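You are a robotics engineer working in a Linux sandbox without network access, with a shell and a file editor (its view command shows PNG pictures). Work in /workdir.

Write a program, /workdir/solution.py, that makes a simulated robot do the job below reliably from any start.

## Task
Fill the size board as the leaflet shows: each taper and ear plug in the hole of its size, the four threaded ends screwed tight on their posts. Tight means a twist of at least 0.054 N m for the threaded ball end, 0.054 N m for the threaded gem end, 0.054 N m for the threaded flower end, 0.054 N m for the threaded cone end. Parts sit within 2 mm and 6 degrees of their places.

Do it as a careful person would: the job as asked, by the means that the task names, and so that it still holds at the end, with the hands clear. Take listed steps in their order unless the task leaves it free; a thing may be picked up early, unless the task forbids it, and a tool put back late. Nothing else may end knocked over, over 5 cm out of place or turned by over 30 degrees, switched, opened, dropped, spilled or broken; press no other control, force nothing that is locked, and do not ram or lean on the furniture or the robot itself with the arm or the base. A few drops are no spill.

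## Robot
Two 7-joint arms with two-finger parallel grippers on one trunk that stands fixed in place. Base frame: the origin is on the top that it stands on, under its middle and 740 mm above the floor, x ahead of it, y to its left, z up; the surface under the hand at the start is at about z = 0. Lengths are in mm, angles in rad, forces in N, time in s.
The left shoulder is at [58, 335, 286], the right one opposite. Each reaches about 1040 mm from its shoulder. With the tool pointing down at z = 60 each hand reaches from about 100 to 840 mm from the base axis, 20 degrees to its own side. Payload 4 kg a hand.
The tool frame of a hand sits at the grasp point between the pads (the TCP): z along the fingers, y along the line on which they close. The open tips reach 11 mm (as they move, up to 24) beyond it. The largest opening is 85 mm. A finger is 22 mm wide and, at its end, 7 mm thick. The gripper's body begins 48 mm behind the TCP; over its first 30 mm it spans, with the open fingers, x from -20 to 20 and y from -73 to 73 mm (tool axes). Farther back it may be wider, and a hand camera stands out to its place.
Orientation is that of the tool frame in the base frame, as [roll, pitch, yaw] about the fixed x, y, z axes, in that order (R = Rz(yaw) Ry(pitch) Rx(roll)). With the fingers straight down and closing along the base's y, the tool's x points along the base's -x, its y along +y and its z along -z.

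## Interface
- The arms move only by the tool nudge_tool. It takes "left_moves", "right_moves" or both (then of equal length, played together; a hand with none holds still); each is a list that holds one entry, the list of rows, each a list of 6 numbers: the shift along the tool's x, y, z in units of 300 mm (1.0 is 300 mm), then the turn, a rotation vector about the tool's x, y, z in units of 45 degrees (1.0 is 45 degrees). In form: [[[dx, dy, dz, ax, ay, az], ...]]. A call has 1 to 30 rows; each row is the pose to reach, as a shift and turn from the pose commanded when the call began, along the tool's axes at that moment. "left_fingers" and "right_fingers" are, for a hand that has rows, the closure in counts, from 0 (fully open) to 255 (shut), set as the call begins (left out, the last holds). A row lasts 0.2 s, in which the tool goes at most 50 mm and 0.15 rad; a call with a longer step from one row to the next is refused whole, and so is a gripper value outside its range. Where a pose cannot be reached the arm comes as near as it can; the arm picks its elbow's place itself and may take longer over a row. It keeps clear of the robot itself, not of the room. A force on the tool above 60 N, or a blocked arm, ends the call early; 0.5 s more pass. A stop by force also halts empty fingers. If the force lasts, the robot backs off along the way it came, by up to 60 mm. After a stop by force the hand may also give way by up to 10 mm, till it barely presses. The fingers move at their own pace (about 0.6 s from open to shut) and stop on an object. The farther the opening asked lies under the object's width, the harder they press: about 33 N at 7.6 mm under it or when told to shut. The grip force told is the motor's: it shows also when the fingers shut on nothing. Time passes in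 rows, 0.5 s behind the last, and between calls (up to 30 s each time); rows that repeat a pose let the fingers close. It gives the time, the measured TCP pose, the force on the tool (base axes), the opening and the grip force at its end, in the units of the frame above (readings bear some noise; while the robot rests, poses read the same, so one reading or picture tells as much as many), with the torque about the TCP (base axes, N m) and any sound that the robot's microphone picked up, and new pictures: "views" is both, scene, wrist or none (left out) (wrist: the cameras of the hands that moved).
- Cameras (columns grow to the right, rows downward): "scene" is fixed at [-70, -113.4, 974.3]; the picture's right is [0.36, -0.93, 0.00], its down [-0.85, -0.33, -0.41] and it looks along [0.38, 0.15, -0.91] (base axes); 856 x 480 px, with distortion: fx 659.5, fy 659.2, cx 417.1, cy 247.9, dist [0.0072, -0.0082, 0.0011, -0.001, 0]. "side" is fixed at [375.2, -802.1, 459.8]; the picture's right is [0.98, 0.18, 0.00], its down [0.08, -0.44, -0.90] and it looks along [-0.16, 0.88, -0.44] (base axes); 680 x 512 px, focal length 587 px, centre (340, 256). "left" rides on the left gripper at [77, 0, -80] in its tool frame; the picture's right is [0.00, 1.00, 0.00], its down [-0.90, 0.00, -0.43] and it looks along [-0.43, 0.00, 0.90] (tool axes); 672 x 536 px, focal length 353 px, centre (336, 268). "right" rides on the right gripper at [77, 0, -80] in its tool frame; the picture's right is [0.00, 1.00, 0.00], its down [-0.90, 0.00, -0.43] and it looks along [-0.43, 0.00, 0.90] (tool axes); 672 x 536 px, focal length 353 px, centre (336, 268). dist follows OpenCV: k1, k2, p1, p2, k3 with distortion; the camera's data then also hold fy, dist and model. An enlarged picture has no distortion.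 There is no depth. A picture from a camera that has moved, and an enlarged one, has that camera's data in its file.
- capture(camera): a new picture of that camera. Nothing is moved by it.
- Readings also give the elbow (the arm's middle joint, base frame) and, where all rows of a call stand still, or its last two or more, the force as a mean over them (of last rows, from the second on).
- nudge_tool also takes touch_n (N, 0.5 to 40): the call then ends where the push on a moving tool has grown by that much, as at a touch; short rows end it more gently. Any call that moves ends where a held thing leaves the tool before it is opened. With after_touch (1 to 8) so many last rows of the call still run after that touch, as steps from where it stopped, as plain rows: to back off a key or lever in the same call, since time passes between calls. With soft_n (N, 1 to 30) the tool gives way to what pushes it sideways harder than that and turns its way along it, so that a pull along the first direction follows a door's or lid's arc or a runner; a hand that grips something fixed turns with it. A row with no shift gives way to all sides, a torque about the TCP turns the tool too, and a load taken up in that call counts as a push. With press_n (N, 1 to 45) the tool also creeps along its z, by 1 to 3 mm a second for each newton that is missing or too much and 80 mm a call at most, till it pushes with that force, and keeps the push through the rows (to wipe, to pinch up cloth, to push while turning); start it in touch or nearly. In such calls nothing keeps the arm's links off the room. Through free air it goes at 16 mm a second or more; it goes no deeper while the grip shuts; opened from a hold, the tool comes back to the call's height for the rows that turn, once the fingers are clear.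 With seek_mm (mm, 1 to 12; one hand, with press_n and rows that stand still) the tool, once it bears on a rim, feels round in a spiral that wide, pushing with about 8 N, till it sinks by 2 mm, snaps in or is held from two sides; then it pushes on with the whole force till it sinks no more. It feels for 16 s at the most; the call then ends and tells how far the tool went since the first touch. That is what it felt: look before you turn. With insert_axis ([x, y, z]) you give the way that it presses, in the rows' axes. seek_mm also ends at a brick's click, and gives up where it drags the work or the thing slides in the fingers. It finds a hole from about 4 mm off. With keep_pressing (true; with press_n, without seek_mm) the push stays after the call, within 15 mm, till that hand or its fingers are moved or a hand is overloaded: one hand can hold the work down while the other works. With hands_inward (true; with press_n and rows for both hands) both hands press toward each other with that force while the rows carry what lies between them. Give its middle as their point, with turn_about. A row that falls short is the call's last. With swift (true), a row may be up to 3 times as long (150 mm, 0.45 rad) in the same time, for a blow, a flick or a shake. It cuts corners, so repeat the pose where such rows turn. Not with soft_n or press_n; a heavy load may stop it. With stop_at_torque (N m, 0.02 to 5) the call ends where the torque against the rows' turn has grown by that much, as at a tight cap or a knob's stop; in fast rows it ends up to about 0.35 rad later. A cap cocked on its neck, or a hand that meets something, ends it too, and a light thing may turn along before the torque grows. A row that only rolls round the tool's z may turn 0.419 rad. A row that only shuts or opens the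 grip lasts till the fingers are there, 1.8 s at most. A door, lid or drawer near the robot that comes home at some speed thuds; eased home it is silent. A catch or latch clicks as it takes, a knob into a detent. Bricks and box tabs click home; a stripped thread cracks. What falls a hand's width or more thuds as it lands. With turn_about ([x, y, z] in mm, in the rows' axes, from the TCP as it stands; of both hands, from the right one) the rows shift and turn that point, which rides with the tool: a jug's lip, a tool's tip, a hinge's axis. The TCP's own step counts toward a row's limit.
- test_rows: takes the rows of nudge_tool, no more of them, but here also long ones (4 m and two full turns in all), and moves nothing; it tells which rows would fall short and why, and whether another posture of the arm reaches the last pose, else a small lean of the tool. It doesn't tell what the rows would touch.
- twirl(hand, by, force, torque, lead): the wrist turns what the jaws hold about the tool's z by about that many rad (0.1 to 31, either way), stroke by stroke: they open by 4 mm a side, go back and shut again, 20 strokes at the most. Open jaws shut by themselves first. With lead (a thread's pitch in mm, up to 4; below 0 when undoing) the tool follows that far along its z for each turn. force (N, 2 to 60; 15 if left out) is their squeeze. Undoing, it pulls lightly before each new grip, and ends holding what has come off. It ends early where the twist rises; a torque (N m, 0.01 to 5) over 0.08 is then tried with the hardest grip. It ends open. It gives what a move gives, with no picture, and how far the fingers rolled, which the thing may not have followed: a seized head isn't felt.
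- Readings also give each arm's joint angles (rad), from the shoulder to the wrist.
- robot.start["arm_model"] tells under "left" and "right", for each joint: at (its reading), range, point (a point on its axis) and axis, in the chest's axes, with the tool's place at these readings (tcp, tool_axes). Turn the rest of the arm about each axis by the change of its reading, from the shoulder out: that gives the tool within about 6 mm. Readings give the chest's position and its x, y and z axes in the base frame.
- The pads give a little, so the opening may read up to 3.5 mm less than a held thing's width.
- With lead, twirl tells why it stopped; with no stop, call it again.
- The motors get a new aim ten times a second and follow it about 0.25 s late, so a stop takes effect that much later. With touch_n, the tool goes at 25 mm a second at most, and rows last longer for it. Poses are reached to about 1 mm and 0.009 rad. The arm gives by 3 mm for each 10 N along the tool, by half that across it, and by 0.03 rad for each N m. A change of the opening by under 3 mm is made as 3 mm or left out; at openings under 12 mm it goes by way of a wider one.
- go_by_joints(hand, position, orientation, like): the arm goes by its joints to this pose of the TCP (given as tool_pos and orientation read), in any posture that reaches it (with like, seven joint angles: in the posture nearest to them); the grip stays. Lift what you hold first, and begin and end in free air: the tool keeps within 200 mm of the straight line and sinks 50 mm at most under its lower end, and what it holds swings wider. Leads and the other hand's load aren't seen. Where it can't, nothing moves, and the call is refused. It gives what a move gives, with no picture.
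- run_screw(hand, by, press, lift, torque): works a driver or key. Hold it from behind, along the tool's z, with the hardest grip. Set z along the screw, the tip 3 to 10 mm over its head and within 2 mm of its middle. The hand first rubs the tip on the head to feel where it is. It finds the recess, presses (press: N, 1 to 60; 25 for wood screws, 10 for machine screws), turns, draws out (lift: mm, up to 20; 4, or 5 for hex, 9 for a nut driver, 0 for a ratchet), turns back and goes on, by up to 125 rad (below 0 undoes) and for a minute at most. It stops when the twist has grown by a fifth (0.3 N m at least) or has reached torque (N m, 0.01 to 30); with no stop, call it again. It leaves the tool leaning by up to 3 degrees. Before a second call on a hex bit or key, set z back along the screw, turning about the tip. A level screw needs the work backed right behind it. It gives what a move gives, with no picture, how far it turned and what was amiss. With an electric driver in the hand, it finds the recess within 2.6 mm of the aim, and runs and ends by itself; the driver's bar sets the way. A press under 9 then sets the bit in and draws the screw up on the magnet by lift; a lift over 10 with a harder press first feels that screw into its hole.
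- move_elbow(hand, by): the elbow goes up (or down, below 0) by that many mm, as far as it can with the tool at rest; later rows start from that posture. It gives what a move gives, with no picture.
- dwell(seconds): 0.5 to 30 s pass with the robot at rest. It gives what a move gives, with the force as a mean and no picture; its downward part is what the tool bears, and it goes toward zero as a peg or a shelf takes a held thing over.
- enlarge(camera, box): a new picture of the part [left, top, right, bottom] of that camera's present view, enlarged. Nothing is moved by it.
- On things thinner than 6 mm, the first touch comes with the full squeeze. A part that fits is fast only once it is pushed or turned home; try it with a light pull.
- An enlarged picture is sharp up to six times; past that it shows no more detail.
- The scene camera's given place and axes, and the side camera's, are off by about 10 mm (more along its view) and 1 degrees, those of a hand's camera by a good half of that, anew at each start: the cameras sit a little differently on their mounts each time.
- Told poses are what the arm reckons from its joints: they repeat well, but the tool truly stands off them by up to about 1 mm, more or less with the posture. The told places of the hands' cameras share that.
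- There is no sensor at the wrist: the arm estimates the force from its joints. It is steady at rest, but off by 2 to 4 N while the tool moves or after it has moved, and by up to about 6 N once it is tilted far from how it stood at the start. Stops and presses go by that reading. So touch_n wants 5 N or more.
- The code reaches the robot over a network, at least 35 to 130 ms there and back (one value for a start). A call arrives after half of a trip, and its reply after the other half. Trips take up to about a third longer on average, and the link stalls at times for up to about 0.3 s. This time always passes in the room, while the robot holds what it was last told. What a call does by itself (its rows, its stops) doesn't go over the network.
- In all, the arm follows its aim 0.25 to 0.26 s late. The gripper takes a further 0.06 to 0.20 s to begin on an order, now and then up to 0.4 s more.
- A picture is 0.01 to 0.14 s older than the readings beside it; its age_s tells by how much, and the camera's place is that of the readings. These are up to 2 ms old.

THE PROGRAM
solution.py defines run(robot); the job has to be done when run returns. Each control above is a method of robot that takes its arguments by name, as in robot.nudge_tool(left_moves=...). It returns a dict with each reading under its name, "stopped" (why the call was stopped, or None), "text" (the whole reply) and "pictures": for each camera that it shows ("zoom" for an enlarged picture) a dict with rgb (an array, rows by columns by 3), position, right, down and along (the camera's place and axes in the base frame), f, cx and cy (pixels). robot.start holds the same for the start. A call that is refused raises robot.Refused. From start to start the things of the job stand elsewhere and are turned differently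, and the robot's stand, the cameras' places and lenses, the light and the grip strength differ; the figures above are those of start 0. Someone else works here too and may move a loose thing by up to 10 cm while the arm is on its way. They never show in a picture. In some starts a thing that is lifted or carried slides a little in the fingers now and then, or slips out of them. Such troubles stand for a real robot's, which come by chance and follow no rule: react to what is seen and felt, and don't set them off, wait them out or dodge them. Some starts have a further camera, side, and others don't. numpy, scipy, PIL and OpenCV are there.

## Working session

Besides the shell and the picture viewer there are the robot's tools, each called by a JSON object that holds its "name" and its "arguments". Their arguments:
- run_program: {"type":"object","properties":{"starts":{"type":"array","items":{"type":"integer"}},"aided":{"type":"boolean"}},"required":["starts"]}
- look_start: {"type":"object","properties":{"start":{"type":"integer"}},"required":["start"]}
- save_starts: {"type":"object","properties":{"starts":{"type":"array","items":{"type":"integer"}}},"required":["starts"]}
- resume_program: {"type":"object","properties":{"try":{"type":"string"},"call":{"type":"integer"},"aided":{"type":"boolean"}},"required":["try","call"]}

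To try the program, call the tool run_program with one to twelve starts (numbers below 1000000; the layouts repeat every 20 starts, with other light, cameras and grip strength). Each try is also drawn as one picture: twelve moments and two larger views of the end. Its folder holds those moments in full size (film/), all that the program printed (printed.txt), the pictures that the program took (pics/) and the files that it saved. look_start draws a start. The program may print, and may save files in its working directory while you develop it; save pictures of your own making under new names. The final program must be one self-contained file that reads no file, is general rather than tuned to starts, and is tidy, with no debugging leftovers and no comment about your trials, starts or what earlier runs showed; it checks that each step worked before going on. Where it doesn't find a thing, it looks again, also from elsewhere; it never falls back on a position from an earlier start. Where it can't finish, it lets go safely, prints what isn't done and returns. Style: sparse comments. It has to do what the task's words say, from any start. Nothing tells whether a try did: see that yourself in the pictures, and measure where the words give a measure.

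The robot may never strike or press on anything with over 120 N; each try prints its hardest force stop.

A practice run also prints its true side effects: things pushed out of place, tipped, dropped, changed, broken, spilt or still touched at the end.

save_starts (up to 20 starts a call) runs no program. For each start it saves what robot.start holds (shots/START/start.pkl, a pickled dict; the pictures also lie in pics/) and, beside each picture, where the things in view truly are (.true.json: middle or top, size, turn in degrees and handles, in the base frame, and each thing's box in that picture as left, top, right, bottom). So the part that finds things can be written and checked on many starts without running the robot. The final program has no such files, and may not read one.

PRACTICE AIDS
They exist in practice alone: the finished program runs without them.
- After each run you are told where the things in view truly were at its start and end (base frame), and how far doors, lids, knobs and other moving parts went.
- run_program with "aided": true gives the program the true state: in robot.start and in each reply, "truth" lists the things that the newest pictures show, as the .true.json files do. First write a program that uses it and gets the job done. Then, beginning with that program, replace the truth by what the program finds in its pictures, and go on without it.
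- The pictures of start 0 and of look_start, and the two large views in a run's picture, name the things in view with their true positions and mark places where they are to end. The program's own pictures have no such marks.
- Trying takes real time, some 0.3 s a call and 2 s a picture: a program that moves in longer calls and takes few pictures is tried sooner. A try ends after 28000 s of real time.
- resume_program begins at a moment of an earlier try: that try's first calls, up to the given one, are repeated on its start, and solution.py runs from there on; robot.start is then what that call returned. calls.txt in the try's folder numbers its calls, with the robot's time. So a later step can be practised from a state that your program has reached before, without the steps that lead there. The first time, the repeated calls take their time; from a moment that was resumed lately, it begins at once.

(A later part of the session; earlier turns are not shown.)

```bash
cd /workdir; cat src/10_base.py src/20_arm.py
```

```text
"""Fills the size board: the tapers, then the ear plugs, then the threaded ends. Units: mm, rad, N."""
import contextlib
import copy
import functools
import itertools
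from collections import namedtuple

import cv2
import numpy as np
from scipy.ndimage import map_coordinates, maximum
from scipy.optimize import least_squares, linear_sum_assignment
from scipy.sparse.csgraph import dijkstra
from scipy.spatial.transform import Rotation

HANDS = ("left", "right")
EX, EY, EZ = np.eye(3)
DOWN = np.diag([-1.0, 1.0, -1.0])
DEG = np.pi / 180


class Setback(Exception):
    """A step didn't work; it may be tried again."""


class Halt(Exception):
    """It isn't safe, or of any use, to go on."""


# ---------------------------------------------------------------- geometry

def norm(v):
    return np.linalg.norm(v, axis=-1)


def unit(v):
    return v / np.maximum(norm(v), 1e-9)[..., None]


def turn(axis, angle):
    k = np.cross(np.eye(3), axis)
    angle = np.asarray(angle, float)[..., None, None]
    return np.eye(3) + np.sin(angle) * k + (1 - np.cos(angle)) * (k @ k)


def from_rotvec(v):
    return Rotation.from_rotvec(v).as_matrix()


def to_rotvec(frame):
    return Rotation.from_matrix(frame).as_rotvec()


def angle_between(a, b):
    return float(np.arccos(np.clip(a @ b, -1, 1)))


def frame_along(axis):
    x = unit(np.cross(EX if abs(axis[0]) < 0.9 else EY, axis))
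    return np.stack([x, np.cross(axis, x), axis], -1)


def circle(count):
    a = np.arange(count) * 2 * np.pi / count
    return np.stack([np.cos(a), np.sin(a), 0 * a], -1)


class Pose(namedtuple("Pose", "p R")):
    """A position and a frame, or arrays of them."""

    def __matmul__(self, other):
        return Pose(self.p + np.einsum("...ij,...j->...i", self.R, other.p), self.R @ other.R)

    def inverse(self):
        return Pose(-np.einsum("...ji,...j->...i", self.R, self.p), np.swapaxes(self.R, -1, -2))

    def apply(self, points):
        origin = self.p if self.p.ndim == 1 else self.p[..., None, :]
        return np.asarray(points, float) @ np.swapaxes(self.R, -1, -2) + origin

    def shifted(self, by):
        return Pose(self.p + by, self.R)

    def pick(self, index):
        return Pose(self.p[index], self.R[index])

    @property
    def axis(self):
        return self.R[..., 2]


def flat_pose(x, y, yaw, z=0.0):
    return Pose(np.array([x, y, z], float), turn(EZ, yaw))


ORIGIN = flat_pose(0, 0, 0)
Solid = namedtuple("Solid", "pose half round")


def box(pose, low, high):
    low, high = np.array(low, float), np.array(high, float)
    return Solid(Pose(pose.apply((low + high) / 2), pose.R), np.abs(high - low) / 2, False)


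def cylinder(a, b, radius):
    a, b = np.array(a, float), np.array(b, float)
    return Solid(Pose((a + b) / 2, frame_along(unit(b - a))), np.array([radius, radius, norm(b - a) / 2]), True)


def clearance(solids, points, radii=0.0, enough=60.0):
    """Gap between each sphere and the nearest solid, up to enough."""
    flat = points.reshape(-1, 3).astype(np.float32)
    gap = np.full(len(flat), np.inf, np.float32)
    reach = enough + np.max(radii)
    low, high = flat.min(0) - reach, flat.max(0) + reach
    for pose, half, is_round in solids:
        extent = np.abs(pose.R) @ half
        if np.any(pose.p + extent < low) or np.any(pose.p - extent > high):
            continue
        x, y, z = np.abs(pose.R.T.astype(np.float32) @ (flat - pose.p.astype(np.float32)).T)
        sides = [np.sqrt(x * x + y * y) - half[0]] if is_round else [x - half[0], y - half[1]]
        sides = np.array(sides + [z - half[2]], np.float32)
        gap = np.minimum(gap, np.sqrt((np.maximum(sides, 0) ** 2).sum(0)) + np.minimum(sides.max(0), 0))
    return np.minimum(gap.reshape(points.shape[:-1]) - radii, enough)
# ---------------------------------------------------------------- the robot's body

MAST = [cylinder([0, 0, 0], [0, 0, 42], 51), cylinder([0, 0, 40], [0, 0, 90], 42),
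        box(ORIGIN, [-112, -27, 86], [68, 27, 106]), cylinder([-3, 0, 105], [-220, 0, 1000], 19)]
BEHIND_MAST = box(Pose(np.array([-3.0, 0, 105]), turn(EY, -0.24)), [-900, -1, -300], [0, 1, 900])  # no arm reaches round it
PAD_HALF_WIDTH, WIDEST = 11.0, 85.1
TALLEST = 97.0  # nothing loose on the table stands higher
SWIVELS = np.array([0, 0.25, -0.25, 0.5, -0.5, 0.8, -0.8, 1.1, -1.1])
JOINT_WEIGHTS = np.array([1.0, 1.5, 1.0, 1.5, 0.6, 0.9, 0.35])


def tip_reach(width):
    """How far the fingertips stand out beyond the TCP at this opening."""
    return np.sqrt(57.15 ** 2 - (width / 2 - 4.8) ** 2) - 32.75


@functools.lru_cache(64)
def hand_spheres(width):
    """Rows of x, y, z, radius in the tool frame. The radii include a margin."""
    y, tip = width / 2, tip_reach(width)
    half = [(x, y + t, tip, 0.6) for x in (0, 11) for t in (0, 7)]
    half += [(x, y + 3.5, tip - d, 4.3) for x in (2.5, 7.5) for d in (4, 11, 19, 28)]
    half += [(3, y + 9, tip - d, 6) for d in (12, 22)]
    half += [(5, y + 8, tip - 40, 12), (11, (y + 20) / 2, (tip - 120) / 2, 12)]
    half += [(5, (y + 26) * (1 - t) + 60 * t, (tip - 50) * (1 - t) - 70 * t, 14) for t in (0, 0.33, 0.66, 1)]
    half += [(0, 14, -68, 22), (0, 27, -88, 22), (19, 19, -119, 19)]
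    spheres = {(sx * a, sy * b, c, r) for a, b, c, r in half for sx in (1, -1) for sy in (1, -1)}
    spheres |= {(-47, b, c, 16) for b in (-8, 8) for c in (-95, -112)}
    spheres |= {(80, 0, -103, 27), (50, 0, -122, 14)}
    spheres |= {(a, b, -158, 20) for a in (42, 68) for b in (-30, 0, 30)}
    spheres |= {(0, 0, -c, 47) for c in (145, 180, 215, 250, 280)}
    return np.array(sorted(spheres))


def euler_zyz(frame, sign):
    return (np.arctan2(sign * frame[..., 1, 2], sign * frame[..., 0, 2]),
            np.arccos(np.clip(frame[..., 2, 2], -1, 1)) * sign,
            np.arctan2(sign * frame[..., 2, 1], -sign * frame[..., 2, 0]))


class Chain:
    """Kinematics of one arm, from the model that the robot tells."""

    def __init__(self, start, hand):
        model = start["arm_model"][hand]
        chest = Pose(np.array(start["chest position"]), np.array(start["chest axes"]).T)
        self.limits = np.array(model["range"])
        self.points = chest.apply(model["point"])
        self.axes = unit(np.array(model["axis"]) @ chest.R.T)
        self.tool = chest @ Pose(np.array(model["tcp"]), np.array(model["tool_axes"]).T)
        self.tool, self.points, self.axes = self.forward(-np.array(model["at"]))
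        self.signs = np.sign(self.axes[np.arange(7), [2, 1, 2, 1, 2, 1, 2]])
        heights = self.points[:, 2]
        self.upper, self.fore = heights[3] - heights[1], heights[5] - heights[3]
        self.wrist = self.tool.p[2] - heights[5]
        self.shoulder = np.r_[self.points[0, :2], heights[1]]
        self.column = cylinder(self.shoulder * [1, 1, 0], self.shoulder + 45 * EZ, 48)

    def forward(self, q):
        frame, shift = np.eye(3), np.zeros(q.shape[:-1] + (3,))
        points, axes = [], []
        for i in range(7):
            points.append(frame @ self.points[i] + shift)
            axes.append(frame @ self.axes[i] + 0 * shift)
            frame = frame @ turn(self.axes[i], q[..., i])
            shift = points[-1] - frame @ self.points[i]
        return Pose(shift, frame) @ self.tool, np.stack(points, -2), np.stack(axes, -2)

    def _ideal_inverse(self, p, frame, swivel, flips):
        to_wrist = p - self.wrist * frame[..., 2] - self.shoulder
        u = unit(to_wrist)
        cosine = (norm(to_wrist) ** 2 - self.upper ** 2 - self.fore ** 2) / (2 * self.upper * self.fore)
        bend = np.arccos(np.clip(cosine, -1, 1))
        lift = np.arctan2(self.fore * np.sin(bend), self.upper + self.fore * np.cos(bend))[..., None]
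        level = unit(np.cross(EZ, u))
        v = np.cos(swivel)[..., None] * np.cross(u, level) + np.sin(swivel)[..., None] * level
        z, y = np.cos(lift) * u + np.sin(lift) * v, np.cross(v, u)
        upper = np.stack([np.cross(y, z), y, z], -1)
        wrist = np.swapaxes(upper @ turn(EY, bend), -1, -2) @ frame @ self.tool.R.T
        angles = np.broadcast_arrays(*euler_zyz(upper, flips[0]), bend, *euler_zyz(wrist, flips[1]))
        return np.stack(angles, -1) * self.signs

    def inverse(self, pose, swivel, flips):
        """Joint angles for an elbow swivel and flips of shoulder and wrist, and their margin to the limits."""
        aim = pose.p
        for _ in range(3):
            q = self._ideal_inverse(aim, pose.R, swivel, flips)
            miss = pose.p - self.forward(q)[0].p
            aim = aim + miss
        return q, np.where(norm(miss) < 2, self.margin(q), -1.0)

    def margin(self, q):
        return np.minimum(q - self.limits[:, 0], self.limits[:, 1] - q).min(-1)

    def follow(self, q, pose):
        """The joint angles that the arm comes to when it moves on from q to a pose nearby."""
        for _ in range(5):
            tool, points, axes = self.forward(q)
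            twist = to_rotvec((pose.R @ np.swapaxes(tool.R, -1, -2)).reshape(-1, 3, 3)).reshape(tool.p.shape)
            error = np.concatenate([pose.p - tool.p, 300 * twist], -1)
            jacobian = np.concatenate([np.cross(axes, tool.p[..., None, :] - points), 300 * axes], -1)
            damped = np.swapaxes(jacobian, -1, -2) @ jacobian + 50 * np.eye(6)
            q = q + (jacobian @ np.linalg.solve(damped, error[..., None]))[..., 0]
        return q, np.where(norm(error) < 2, self.margin(q), -1.0)

    def link_spheres(self, q):
        """Spheres along the upper arm and forearm."""
        points = self.forward(q)[1]
        t = np.linspace(0, 1, 7)[1:, None]
        upper = points[..., 1:2, :] * (1 - t[1:]) + points[..., 3:4, :] * t[1:]
        fore = points[..., 3:4, :] * (1 - t) + points[..., 5:6, :] * t
        return np.concatenate([upper, fore], -2), np.array([68.0] * 4 + [75] + [62] * 6)

    def link_solids(self, q):
        tool, points, _ = self.forward(q)
        ends = [points[1], points[3], points[5], tool.apply([0, 0, -100])]
        solids = [cylinder(a - 45 * unit(b - a), b + 45 * unit(b - a), 55) for a, b in zip(ends, ends[1:])]
        return solids + [box(tool, [-60, -75, -170], [100, 75, 25]), self.column]


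class Arm:
    """One arm with its gripper and camera: plans and makes its moves."""

    def __init__(self, rig, hand):
        self.rig, self.hand = rig, hand
        self.chain = Chain(rig.reading, hand)
        self.aim = self.pose
        self.load = np.zeros((0, 4))
        self.camera = Camera(rig.reading["pictures"][hand], self.pose)
        self.home = None

    def read(self, name):
        return np.array(self.rig.reading[f"{self.hand}_{name}"], float)

    @property
    def pose(self):
        return Pose(self.read("tool_pos"), Rotation.from_euler("xyz", self.read("orientation")).as_matrix())

    @property
    def q(self):
        return self.read("joint angles")

    @property
    def width(self):
        return float(self.read("gripper_width"))

    @property
    def other(self):
        return self.rig.arms[HANDS[1 - HANDS.index(self.hand)]]

    def eyes(self, poses):
        return poses.p + poses.R @ self.camera.mount.p

    def own_solids(self, other_q=None):
        return MAST + self.other.chain.link_solids(self.other.q if other_q is None else other_q)

    def hand_gap(self, poses, solids, spheres, enough=60.0):
        return clearance(solids + [self.chain.column], poses.apply(spheres[:, :3]), spheres[:, 3], enough).min(-1)

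    def link_gap(self, q, solids):
        points, radii = self.chain.link_spheres(q)
        fore = clearance([self.chain.column], points[..., -4:, :], radii[-4:]).min(-1)
        return np.minimum(clearance(solids + [BEHIND_MAST], points, radii).min(-1), fore)

    def postures(self, poses, solids, near, then=None):
        """The best posture for each pose, with its cost (inf if none); then lists poses to go on to."""
        count = len(poses.p)
        swivel, *flips = (a.ravel() for a in np.meshgrid(SWIVELS, [1, -1], [1, -1]))
        q, margin = self.chain.inverse(poses.pick(np.s_[:, None]), swivel, flips)
        rows, columns = np.nonzero(margin > 0.04)
        best, cost = np.zeros((count, 7)), np.full(count, np.inf)
        if not len(rows):
            return best, cost
        q, margin = q[rows, columns], margin[rows, columns]
        gap = self.link_gap(q, solids)
        for pose in then or []:
            later, later_margin = self.chain.follow(q, pose.pick(rows))
            margin, gap = np.minimum(margin, later_margin), np.minimum(gap, self.link_gap(later, solids))
        price = (0.25 * np.abs(q - near) @ JOINT_WEIGHTS + 0.5 * swivel[columns] ** 2
                 + 4 * np.maximum(0.3 - margin, 0) + 0.03 * np.maximum(40 - gap, 0)
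                 + 2 * np.maximum(0.25 - np.abs(q[:, 5]), 0))
        price += np.maximum(np.abs(q[:, [2, 4]]) - 1.3, 0) @ [1.5, 0.8]  # twisted so far, the arm lets its elbow wander
        price[(margin < 0.04) | (gap < 0)] = np.inf
        order = np.argsort(-price)
        best[rows[order]], cost[rows[order]] = q[order], price[order]
        return best, cost

    def _gap(self, q, solids, spheres):
        return np.minimum(self.hand_gap(self.chain.forward(q)[0], solids, spheres, 30), self.link_gap(q, solids) + 18)

    def _stops(self, start, goal):
        """Postures that a way round may lead through: off both ends, and over the line between them."""
        ends = self.chain.forward(np.array([start, goal]))[0]
        share, rise, ahead = (a.reshape(-1, 1) for a in np.meshgrid((0.25, 0.5, 0.75), (140, 190), (0, 100)))
        q = start + (goal - start) * share
        places = (ends.p[0] + (ends.p[1] - ends.p[0]) * share) * [1, 1, 0] + rise * EZ + ahead * EX
        for end, p, frame in zip((start, goal), *ends):
            shifts = [up * EZ for up in (30, 70, 130, 220)] + [[80, 0, 80], [160, 0, 100], -70 * frame[:, 2]]
            q, places = np.vstack([q, [end] * len(shifts)]), np.vstack([places, p + shifts])
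        stops, margin = self.chain.follow(q, Pose(places, self.chain.forward(q)[0].R))
        return np.vstack([stops[margin > 0.03]] + ([self.home.q] if self.home else []))

    def _scattered(self, start, goal, rng):
        stops = start + (goal - start) * rng.uniform(0, 1, (200, 1)) + rng.normal(0, rng.uniform(0.05, 0.5, (200, 1)), (200, 7))
        return stops[(self.chain.margin(stops) > 0.05) & (self.chain.forward(stops)[0].p[:, 2] > 130)]

    def route(self, goal, solids, cruise, attempt):
        """Postures to go through, by straight lines in joint space; None if there is no way."""
        start = self.q
        spheres = np.vstack([hand_spheres(self.width), self.load])
        ends = np.array([start, goal])
        end_poses, end_gaps = self.chain.forward(ends)[0], self._gap(ends, solids, spheres)

        def lowest(poses):
            return (poses.apply(spheres[:, :3])[..., 2] - spheres[:, 3]).min(-1)

        def free(a, b):
            q = np.linspace(a, b, int(np.abs(b - a) @ JOINT_WEIGHTS / 0.035) + 3)
            poses = self.chain.forward(q)[0]
            away = poses.p[:, None] - end_poses.p
            climb = np.minimum((lowest(end_poses) - 4 + norm(away[..., :2])).min(1), cruise)
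            needed = np.minimum((end_gaps - 2 + 0.1 * norm(away)).min(1), 12)
            return np.all(lowest(poses) >= climb) and np.all(self._gap(q, solids, spheres) >= needed)

        if attempt == 0 and free(start, goal):
            return [goal]
        stops = self._stops(start, goal)
        if attempt:
            stops = np.vstack([stops, self._scattered(start, goal, np.random.default_rng(attempt))])
        nodes = np.vstack([ends, stops[self._gap(stops, solids, spheres) > 12][:70]])
        lengths = np.abs(nodes[:, None] - nodes) @ JOINT_WEIGHTS + 0.3
        if len(self.load):  # what is carried stays low
            lengths += np.maximum(self.chain.forward(nodes)[0].p[:, 2] - 170, 0) / 100
        lengths[0, 1] = lengths[1, 0] = 0
        checked = set()
        for _ in range(500):
            before = dijkstra(lengths, indices=1, return_predecessors=True)[1]
            if before[0] < 0:
                break
            path = [0]
            while path[-1] != 1:
                path.append(before[path[-1]])
            for a, b in zip(path, path[1:]):
                if (a, b) not in checked and not free(nodes[a], nodes[b]):
                    lengths[a, b] = lengths[b, a] = 0
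                    break
                checked.add((a, b))
            else:
                return list(nodes[path[1:]])
        return None

    def travel(self, goal, pose, solids):
        """Goes to the pose, in the posture goal; on the way it keeps above all loose things if it can."""
        solids = solids + self.own_solids()
        for attempt in range(4):
            stops = self.route(goal, solids, TALLEST if attempt < 2 else 0, attempt)
            try:
                for stop in stops or []:
                    pieces = int(np.abs(stop - self.q)[:6].max() / 1.0) + 1
                    for q in np.linspace(self.q, stop, pieces + 1)[1:]:
                        self._go(q, pose if np.allclose(q, goal) else self.chain.forward(q)[0], attempt > 1)
                if stops:
                    return
            except self.rig.robot.Refused as error: #D
                print("REFUSED", str(error)[:200]) #D
            except self.rig.robot.Refused:
                continue
        raise Setback(f"the {self.hand} arm found no way")

    def _go(self, q, pose, insist):
        """One leg of a route. With insist, a stretch that is refused by the joints is made in short straight steps."""
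        orientation = Rotation.from_matrix(pose.R).as_euler("xyz")
        for steps_left in range(5 * insist, -1, -1):
            try:
                stopped = self.rig.call("go_by_joints", hand=self.hand, position=pose.p.tolist(),
                                        orientation=orientation.tolist(), like=q.tolist())["stopped"]
                self.aim = self.pose if stopped else pose
                break
            except self.rig.robot.Refused:
                if not steps_left:
                    raise
            share = 0.25 / max(np.abs(q - self.q).max(), 0.25)
            print("  STEP", round(share, 2)) #D
            stopped = self.slide(pose if share == 1 else self.chain.forward(self.q + share * (q - self.q))[0], touch_n=15)
            if stopped or share == 1:
                break
        if stopped:
            raise Setback(stopped)

    def nudge(self, rows, **options):
        return self.rig.call("nudge_tool", **{f"{self.hand}_moves": [np.asarray(rows, float).tolist()]}, **options)

    def slide(self, pose, step=12.0, **options):
        """Moves in a straight line. Returns why it stopped short, or None."""
        shift = self.aim.inverse() @ pose
        twist = to_rotvec(shift.R)
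        count = min(int(max(norm(shift.p) / step, norm(twist) / 0.1)) + 1, 29)
        shares = np.r_[np.arange(1, count + 1) / count, 1][:, None]
        stopped = self.nudge(shares * np.r_[shift.p / 300, twist / (45 * DEG)], **options)["stopped"]
        miss = norm(self.pose.p - pose.p)
        self.aim = self.pose if stopped or miss > 1.5 else pose
        return stopped or ("the arm fell short" if miss > 5 + norm(shift.p) / 8 else None)

    def press(self, force, rows=4, **options):
        reply = self.nudge(np.zeros((rows, 6)), press_n=force, **options)
        self.aim = self.pose
        return reply

    def fingers(self, width):
        counts = int(np.clip(round((WIDEST - width) * 3), 0, 255))
        self.nudge(np.zeros((3, 6)), **{f"{self.hand}_fingers": counts})
        if norm(self.pose.p - self.aim.p) > 1.2:
            self.aim = self.pose

    def look(self, point=None, field=None):
        """A picture: the whole view, or so many mm of it round a point."""
        if self.rig.moving:
            self.rig.call("dwell", seconds=0.5)
        if point is None:
            return View(self, self.rig.robot.capture(camera=self.hand)["pictures"][self.hand])
        part = self.camera.box_around(self.pose.inverse().apply(point), field)
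        return View(self, self.rig.robot.enlarge(camera=self.hand, box=part)["pictures"]["zoom"])


class Rig:
    """The robot with its latest readings."""

    def __init__(self, robot):
        self.robot, self.reading, self.moving, self.knocks = robot, robot.start, False, 0
        self.arms = {hand: Arm(self, hand) for hand in HANDS}

    def call(self, name, **arguments):
        self.reading = getattr(self.robot, name)(**arguments)
        self.moving = name != "dwell"
        self.knocks += any(word in (self.reading["stopped"] or "") for word in ("limit", "blocked"))
        r = self.reading #D
        h = arguments.get("hand") or ("left" if "left_moves" in arguments else "right" if "right_moves" in arguments else getattr(self, "h", "left")); self.h = h #D
        rest = [l for l in r["text"].split("\n") if not l.startswith(("left_", "right_", "chest", "clock", "left joint", "right joint", "hardest", "stops so"))] #D
        opts = {k: v for k, v in arguments.items() if not isinstance(v, list) and k != "hand"} #D
        with open("log.txt", "a") as f: print(round(r["clock"], 1), name, h, opts, r[h + "_tool_pos"], r[h + "_orientation"], "F", r[h + "_contact_force"], "w", r[h + "_gripper_width"], " | ".join(rest)[:300], file=f) #D
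        return self.reading
```

```bash
cd /workdir; cat src/30_parts.py src/70_plan.py
```

```text
# ---------------------------------------------------------------- the board and its parts

BOARD_HALF_WIDTH = 112.0
BOARD_STEPS = [(-75, 75, 14), (-30, 75, 20), (26, 75, 28)]  # from x, to x, top; x runs from the posts to the tapers
HOLE_FLOOR, POST_TOP, STUD_TOP, POST_RADIUS = 14.0, 26.0, 32.0, 6.0
RACK = (47, 70, 16)  # half sides, top
SUNK = {16: 4, 20: HOLE_FLOOR, 28: HOLE_FLOOR}  # the levels that have holes, with the holes' floors
PAD = (80, 80, 9)
LEAFLET = (210, 193, 265)  # half width, depth, height
LEAFLET_FACE = Pose(np.zeros(3), turn(EY, 28 * DEG))


Colour = namedtuple("Colour", "hue spread saturation")  # degrees; the saturation from which it counts
BLACK = Colour(None, None, None)


class Part:
    """A round part. Its frame lies in the middle of its foot, z along its axis.

    pieces: convex profiles from the foot up, as (height, radius); painted: which of them have the part's colour.
    waist: the heights between which the pads can bear on it. rests: the tilts at which it can rest, in degrees.
    seat: where its foot belongs, in the board's frame; rim: the height at which it meets its hole or stud.
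    tips: how far above the foot the fingertips hold it upright. ragged: how far its head departs from a circle.
    """

    def __init__(self, name, family, colour, pieces, waist, rests, seat, rim, tips, painted=(0, 1), ragged=0.0):
        self.name, self.family, self.colour, self.painted = name, family, colour, painted
        self.pieces, self.ragged = [np.array(piece, float) for piece in pieces], ragged
        self.waist, self.rests, self.tips = waist, np.array(rests) * DEG, tips
        self.seat, self.rim = np.array(seat, float), rim
        self.profile = np.vstack(self.pieces)
        self.height, self.radius = self.profile.max(0)
        self.clouds = [(circle(48) * piece[:, 1, None, None] + EZ * piece[:, :1, None]).reshape(-1, 3)
                       for piece in self.pieces]
        self.cloud, self.middle = np.vstack(self.clouds), self.height / 2 * EZ
        self.pose, self.floor, self.done = None, 0.0, False
        self.tries, self.failures = 0, []

    @property
    def centre(self):
        return self.pose.apply(self.middle)

    @property
    def tilt(self):
        return angle_between(self.pose.axis, EZ)

    @property
    def lies(self):
        return 25 * DEG < self.tilt < 170 * DEG

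    @property
    def sunk(self):
        """How deep it stands in a hole."""
        return max(self.floor - self.pose.p[2], 0)

    def resembles(self, other):
        a, b = self.colour, other.colour
        return BLACK not in (a, b) and abs((a.hue - b.hue + 180) % 360 - 180) < a.spread + b.spread + 2

    def sag(self, tilt):
        """How far the lowest point lies under the middle of the foot at this tilt."""
        tilt = np.asarray(tilt)[..., None]
        return (self.profile[:, 1] * np.abs(np.sin(tilt)) - self.profile[:, 0] * np.cos(tilt)).max(-1)

    def resting(self, place, tilt, heading):
        """The pose with the middle over place, lying on the level of place."""
        frame = turn(EZ, heading) @ turn(EY, tilt)
        return Pose(place - (frame @ self.middle) * [1, 1, 0] + self.sag(tilt) * EZ, frame)

    def solids(self, pose):
        return [cylinder(*pose.apply(np.outer(piece[[0, -1], 0], EZ)), piece[:, 1].max()) for piece in self.pieces]

    def spheres(self):
        heights = np.linspace(self.radius / 2, self.height - self.radius / 2, int(self.height / 8) + 2)
        return np.c_[np.outer(heights, EZ), np.full(len(heights), self.radius + 1)]


def make_taper(size, height, colour, y):
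    r = size / 2 - 0.1
    pieces = [[(0, r - 1), (1, r), (height / 2, r)],
              [(height / 2, r), (height - 1.5, 0.165 * size), (height, 0.08 * size)]]
    return Part(f"{size} mm taper", "taper", colour, pieces, (8, height / 2), [0, 90], (51, y, HOLE_FLOOR), 28, 21)


def make_plug(size, colour, y):
    r = size / 2 - 0.1
    pieces = [[(0, r - 1), (1, r), (14.8, r)],
              [(14.8, r), (17.3, r + 1.1), (17.9, r + 1.1), (19.2, 0.75 * r), (20, 0.3 * r)]]
    return Part(f"{size} mm ear plug", "plug", colour, pieces, (17.3, 17.9), [0, 86, 180], (4, y, HOLE_FLOOR), 20, 10)


def make_end(name, colour, head, waist, rests, y, **looks):
    pieces = [[(0, 6.6), (0.5, 7.05), (head[0][0][0], 7.05)], *head]
    return Part(f"threaded {name} end", "end", colour, pieces, waist, rests, (-55, y, POST_TOP), STUD_TOP, 2, **looks)


def leaflet_parts():
    """The parts in the leaflet's order, with the colours that it gives them."""
    sizes, rows = (12, 14, 16, 18, 20), (84, 42, 0, -42, -84)
    tapers = [Colour(42, 9, 0.66), Colour(346, 22, 0.52), Colour(277, 24, 0.5), Colour(215, 15, 0.55), Colour(164, 17, 0.55)]
    plugs = [Colour(5, 13, 0.55), Colour(23, 9, 0.66), Colour(140, 20, 0.38), Colour(42, 9, 0.6), Colour(225, 17, 0.42)]
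    ball = [[(14.5 + 7.5 * np.sin(a), 7.5 * np.cos(a)) for a in np.linspace(-47, 85, 9) * DEG]]
    gem = [[(8.7, 7.7), (11.8, 7.7), (16, 4.8)]]
    flower = [[(8, 8.6), (12, 8.6)], [(12, 3.0), (13, 2.7), (13.9, 1.6), (14.3, 0.3)]]
    cone = [[(9, 6.7), (21.7, 1.2)]]
    return ([make_taper(*a) for a in zip(sizes, (65, 68.3, 71.5, 74.8, 78), tapers, rows)]
            + [make_plug(*a) for a in zip(sizes, plugs, rows)]
            + [make_end("ball", Colour(39, 9, 0.52), ball, (14, 15), [0, 88], 75),
               make_end("gem", Colour(269, 20, 0.28), gem, (8.7, 11.8), [0, 86, 125, 180], 25, painted=[1], ragged=0.3),
               make_end("flower", Colour(340, 20, 0.25), flower, (8.5, 11.5), [0, 74, 162], -25, painted=[1], ragged=1.6),
               make_end("cone", BLACK, cone, (0.5, 9), [0, 89, 114], -75)])
# ---------------------------------------------------------------- choosing a grasp and where to put the part

YAWS = turn(EZ, np.arange(0, 360, 15) * DEG)
HOVER = 100.0
LONGEST_DROP = 4.0  # where the fingertips meet the table first, the part is let go this far above it at most
GOALS = {"board": 0, "standing": 10, "lying": 20, "aside": 28}  # how a part is put down, and the price of that

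# hold: the tool in the part's frame; pitch: the part's tilt when it is put down; back: the length of the approach;
# width: the part's between the fingers.
Grasp = namedtuple("Grasp", "price goal hold pitch back width")
Move = namedtuple("Move", "cost arm q pose")
Plan = namedtuple("Plan", "cost grasp opening pick put")


def release_width(grasp):
    return min(grasp.width + (9 if grasp.goal == "board" else 18), WIDEST)


def hold_pose(part, angle, tips):
    """The tool, turned from the part's axis by angle about its y, with the middle of the fingertips at tips."""
    frame = turn(EY, angle) @ DOWN
    return Pose(tips - tip_reach(2 * part.radius) * frame[..., 2], frame)


def pad_depth(points, width):
    """How far inside the pads' outline points of the tool frame lie."""
    behind = tip_reach(width) - points[..., 2]
    return np.min([PAD_HALF_WIDTH - np.abs(points[..., 0]), behind, 25 - behind], 0)


def grip_price(depth):
    return np.where(depth > 1.8, 0.8 * np.maximum(4.5 - depth, 0) - 0.02 * depth, np.inf)


def slope_price(slope):
    return np.where(slope < 56 * DEG, 0.01 * slope / DEG + 0.06 * np.maximum(slope / DEG - 35, 0), np.inf)


def square_grasps(part):
    """Ways to hold the part in the plane of its axis, each with what it can be put down as."""
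    pitch, sunk = (part.tilt, 0) if part.tilt > 25 * DEG else (0, part.sunk)
    low, high = part.waist if part.tilt < 140 * DEG else (1, part.pieces[0][-1, 0] - 3)
    angle, x, z = (a.ravel() for a in np.meshgrid(np.arange(-55, 56, 5) * DEG - pitch, np.arange(-12, 13, 1.5),
                                                  np.arange(low - 16, high + 10)))
    angle, x, z = np.r_[0, angle], np.r_[0, x], np.r_[max(part.tips, sunk + 1.5), z]
    holds, width = hold_pose(part, angle, np.c_[x, 0 * x, z]), 2 * part.radius
    depth = pad_depth(holds.inverse().apply(np.outer(np.linspace(low, high, 9), EZ)), width).max(1)
    inside = tip_reach(width) - holds.inverse().apply(part.cloud[::24])[..., 2].min(1)
    corners = holds.apply([[side * PAD_HALF_WIDTH, 0, tip_reach(width)] for side in (1, -1)])

    def strain(pitch, least, price):
        """What speaks against the part being on the ground at this pitch, as the fingertips come close to it."""
        gap = (corners @ turn(EY, pitch)[2]).min(-1) + part.sag(pitch)
        return np.where(gap > least, price * np.maximum(1.5 - gap, 0), np.inf) + slope_price(np.arccos(np.cos(angle + pitch)))

    grip = np.where(inside < 62, grip_price(depth), np.inf) + strain(pitch, sunk + 0.4, 0.8)
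    spacing = max(part.height / 9, 3.5) if pitch else 6
    found = [(0, "board", 0, 0)] * bool(pitch == 0 and depth[0] > 1.8)
    safe = min(0.63 * np.arctan(part.profile[0, 1] / (0.48 * part.height)), 21 * DEG)
    leans = np.linspace(-safe, safe, 7)  # let go at such a lean, it drops on to its foot
    for goal, puts, extras in (("standing", leans, 0.05 * np.abs(leans) / DEG),
                               ("lying", part.rests[1] * np.array([1, -1]), [0, 0])):
        prices = np.array([grip + strain(put, -LONGEST_DROP, 0.45) + extra for put, extra in zip(puts, extras)])
        price, kept = prices.min(0), {}
        for k in np.argsort(price)[:np.isfinite(price).sum()]:
            others = kept.setdefault(angle[k], [])
            if len(others) < (5 if pitch else 3) and all(norm(holds.p[k] - p) > spacing for p in others):
                others.append(holds.p[k])
                found.append((price[k], goal, k, puts[prices[:, k].argmin()]))
    return [Grasp(price, goal, holds.pick(k), put, inside[k] + 25, width) for price, goal, k, put in found]


def rough_grasps(part):
    """Ways to take a lying part by its ends, askew or wherever there is room, only to get it out of a tight spot."""
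    lying, is_long = part.resting(np.zeros(3), part.tilt, 0), part.family == "taper"
    buried = max(part.floor - (part.pose.p[2] - lying.p[2]), 0)  # it may lean in a hole
    cloud = lying.apply(part.cloud)
    cloud = cloud[cloud[:, 2] >= min(buried, cloud[:, 2].max() - 1)]
    middle = 0.5 + 0.6 * buried / part.height * np.sign(lying.axis[2])
    aims = [(yaw, middle) for yaw in ([90] if is_long or not part.lies else range(0, 180, 15))]
    aims += [(0, share) for share in np.arange(0.05, 0.9, 0.1) if is_long]
    for (yaw, share), slope, offset in itertools.product(aims, (0, 20, -20, 40, -40), (0, 4, -4, 8, -8)):
        frame, point = turn(EZ, yaw * DEG) @ turn(EY, slope * DEG) @ DOWN, share * part.height * EZ
        across = (cloud - lying.apply(point)) @ frame[:, 1]
        tips = lying.apply(point) + frame @ [offset, across.min() + np.ptp(across) / 2, 5]
        lowest = buried + 1.5 + PAD_HALF_WIDTH * abs(np.sin(slope * DEG))
        tips += frame[:, 2] * max(lowest - tips[2], 0) / frame[2, 2]
        width = 2 * np.interp(max(point[2] - 15, 1), *part.profile.T) if is_long and yaw == 0 else np.ptp(across)
        hold = lying.inverse() @ Pose(tips - tip_reach(width) * frame[:, 2], frame)
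        price = grip_price(pad_depth(hold.inverse().apply(point), width)) + slope_price(abs(slope) * DEG)
        if np.isfinite(price):
            price += 2 * abs(np.sin(2 * yaw * DEG)) + 4 * abs(share - 0.4)
            yield Grasp(float(price), "aside", hold, part.tilt, 50, width)


def grasps(part):
    """All ways to take the part, cheapest first. A kind that has failed is dearer; after many tries they are varied."""
    found = square_grasps(part) + (list(rough_grasps(part)) if part.tilt > 25 * DEG else [])
    failed = [goal for goal, _ in part.failures]
    whims = np.random.default_rng(part.tries).uniform(0, max(part.tries - 3, 0), len(found))
    return sorted((g._replace(price=g.price + GOALS[g.goal] + 4 * failed.count(g.goal) + whim * (g.goal != "board"))
                   for g, whim in zip(found, whims)), key=lambda g: g.price)


def yielding(solid, part):
    """The solid, less as much of its margin as the part is seen to lie in."""
    if part.pose is None or part.sunk > 2:
        return solid
    depth = np.clip(-clearance([solid], part.pose.apply(part.cloud)).min(), 0, 9)
    return solid._replace(half=solid.half - [depth, depth, 0])


def way_gap(arm, poses, shifts, spheres, solids, floor):
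    """The hand's least gap to what stands above the floor, in these poses moved by shifts; below 0 if it hits the floor."""
    centres = poses.apply(spheres[:, :3])
    higher = [s for s in solids if s.pose.p[2] + np.abs(s.pose.R[2]) @ s.half > floor + 1]
    way = Pose(poses.p + np.array([np.broadcast_to(shift, poses.p.shape) for shift in shifts]), poses.R)
    gap = arm.hand_gap(way, higher, spheres, 15).min(0)
    return np.where((centres[..., 2] - spheres[:, 3]).min(-1) > floor - 0.3, gap, -1.0)


def gap_price(gap):
    return np.where(gap > 0.3, 0.25 * np.maximum(6 - gap, 0) + 0.05 * (15 - gap), np.inf)


def sight_gap(eyes, target, solids):
    """How clear of the solids the lines of sight to a target run, up to 15 mm."""
    lines = target + np.linspace(0.15, 1, 14)[:, None] * (eyes - target)[:, None]
    return clearance(solids, lines, 0, 15).min(1)


def cheapest(arm, poses, price, solids, then=()):
    """The best move to one of these poses, from which the arm can go on to the poses in then."""
    order = np.argsort(price)[:90]
    q, cost = arm.postures(poses.pick(order), solids, arm.q, [later.pick(order) for later in then])
    best = np.argmin(cost + price[order])
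    return Move(cost[best] + price[order[best]], arm, q[best], poses.pick(order[best]))


class Planner:
    """Plans the next transfer of a part: to its seat if it can be, else to a free spot from which it is easier."""

    def __init__(self, room, arms, part):
        self.room, self.arms, self.part = room, arms, part
        self.solids = {arm: [yielding(solid, part) for solid in room.solids(part) + arm.own_solids(arm.other.home.q)]
                       for arm in arms}
        upright = Grasp(0, "board", hold_pose(part, 0, part.tips * EZ), 0, 0, 2 * part.radius)
        self.finishers = [arm for arm in arms if np.isfinite(self.to_board(arm, upright).cost)]
        self.spots, self.spot_prices = self.free_spots(arms[0].pose.p if part.pose is None else part.centre)

    def to_board(self, arm, grasp):
        part, board = self.part, self.room.board
        poses = board @ Pose(np.tile(part.seat, (len(YAWS), 1)), YAWS) @ grasp.hold
        shifts, spheres = np.outer([0, 8, 20, 40, 70], EZ), hand_spheres(release_width(grasp))
        price = gap_price(way_gap(arm, poses, shifts, spheres, self.solids[arm], part.seat[2]))
        price += 0.1 * (15 - sight_gap(arm.eyes(poses) + 20 * EZ, board.apply(part.seat + 15 * EZ), self.room.part_solids(part)))
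        if part.colour == BLACK:
            price += 1.5 * (1 + YAWS[:, 0, 0])  # seen against the table, not against the board's black front
        return cheapest(arm, poses.shifted((HOVER - part.seat[2]) * EZ), price, self.solids[arm], [poses])

    def free_spots(self, near):
        """The best places on the bare table from which the part could go on to the board, with their prices."""
        room, arms = self.room, self.finishers or self.arms
        x, y = (a.ravel() for a in np.meshgrid(np.arange(130, 520, 30.0), np.arange(-480, 480, 30.0)))
        spots, solids = np.c_[x, y, 0 * x], self.solids[arms[0]][1:] + [arms[0].chain.column]
        gap, headroom = clearance(solids, spots + 3 * EZ, 0, 110), clearance(solids, spots + 200 * EZ, 0, 240)
        awkward = np.min([np.abs(norm(spots[:, :2] - arm.chain.shoulder[:2]) - 460) for arm in arms], 0)
        price = ((110 - gap) / 30 + (240 - headroom) / 50 + np.maximum(awkward - 100, 0) / 25
                 + np.maximum(room.right + 200 - y, 0) / 50 + np.abs(norm(spots - near) - 100) / 300)
        price[(gap < 40) | (awkward > 190) | ~room.wood[map_cell(spots.T)]] = np.inf
        best = np.argsort(price)[:50]
        return spots[best], price[best]

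    def wrist_price(self, arm, wrists):
        """What speaks against the wrist having to be at these places."""
        stretch = np.abs(norm(wrists[:, :2] - arm.chain.shoulder[:2]) - 470)
        return stretch / 200 + np.maximum(stretch - 120, 0) / 30 + (130 - clearance(self.solids[arm], wrists, 0, 130)) / 30

    def to_table(self, arm, grasp):
        spots, price = (np.repeat(a, len(YAWS[::2]), 0) for a in (self.spots, self.spot_prices))
        frames = np.resize(YAWS[::2], (len(spots), 3, 3)) @ turn(EY, grasp.pitch)
        hand = hand_spheres(grasp.width)
        rise = max(self.part.sag(grasp.pitch), (hand[:, 3] - grasp.hold.apply(hand[:, :3]) @ turn(EY, grasp.pitch)[2]).max())
        poses = Pose(spots + rise * EZ, frames) @ grasp.hold
        price = price + self.wrist_price(arm, poses.p - 300 * poses.axis)
        if grasp.goal != "standing":  # to stand it up, a hand has to lean over its head
            wrists = spots + 200 * (frames[..., 2] * [1, 1, 0] + 1.1 * EZ)
            price += np.min([self.wrist_price(next_arm, wrists) for next_arm in self.finishers or self.arms], 0)
        best = np.argsort(price)[:120]
        poses, away = poses.pick(best), -grasp.back * poses.axis[best]
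        gap = way_gap(arm, poses, [0, away / 2, away, 30 * EZ], hand_spheres(release_width(grasp)), self.solids[arm], 0)
        return cheapest(arm, poses.shifted(30 * EZ), price[best] + gap_price(gap), self.solids[arm], [poses, poses.shifted(away)])

    def put(self, arm, grasp):
        return self.to_board(arm, grasp) if grasp.goal == "board" else self.to_table(arm, grasp)

    def picks(self, grasp, opening):
        """The best moves to where the approach to this grasp begins, for each arm and side of the camera."""
        part = self.part
        heading = np.arctan2(part.pose.axis[1], part.pose.axis[0])
        frames = turn(EZ, heading) @ turn(EY, part.tilt) @ (YAWS[:1] if part.lies else YAWS)
        for flip in (0, np.pi) if part.lies or grasp.goal != "board" else (0,):
            held = grasp._replace(hold=grasp.hold @ flat_pose(0, 0, flip))
            poses = Pose(np.tile(part.pose.p, (len(frames), 1)), frames) @ held.hold
            away = -grasp.back * poses.axis
            shifts = [away * share for share in (0, 0.12, 0.3, 0.6, 1)] + [(part.sunk + 10) * EZ]
            tried = sum(6 * np.exp(-norm((poses.R - frame).reshape(-1, 9)) / 0.8) for _, frame in part.failures)
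            for arm in self.finishers if grasp.goal == "board" else self.arms:
                price = gap_price(way_gap(arm, poses, shifts, hand_spheres(opening), self.solids[arm], part.floor))
                if np.isfinite(price).any():
                    starts = poses.shifted(away)
                    price += tried + 0.5 * np.maximum(10 - sight_gap(arm.eyes(starts), part.centre, self.solids[arm][1:]), 0)
                    pick = cheapest(arm, starts, price, self.solids[arm], [poses])
                    yield Plan(grasp.price + pick.cost + 8 / (opening - grasp.width), held, opening, pick, None)

    def plan(self):
        plans = []
        for grasp in grasps(self.part):
            bound = min([plan.cost for plan in plans], default=np.inf)
            if grasp.price > bound - 2 - len(plans):
                break
            options = [plan for margin in (14, 7) for plan in self.picks(grasp, min(grasp.width + margin, WIDEST))]
            for plan in sorted((plan for plan in options if plan.cost < bound), key=lambda plan: plan.cost):
                put = self.put(plan.pick.arm, plan.grasp)
                if np.isfinite(put.cost):
                    plans.append(plan._replace(cost=plan.cost + put.cost, put=put))
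                    break
        if not plans:
            raise Setback(f"no grasp gets at the {self.part.name}")
        return min(plans, key=lambda plan: plan.cost)
```

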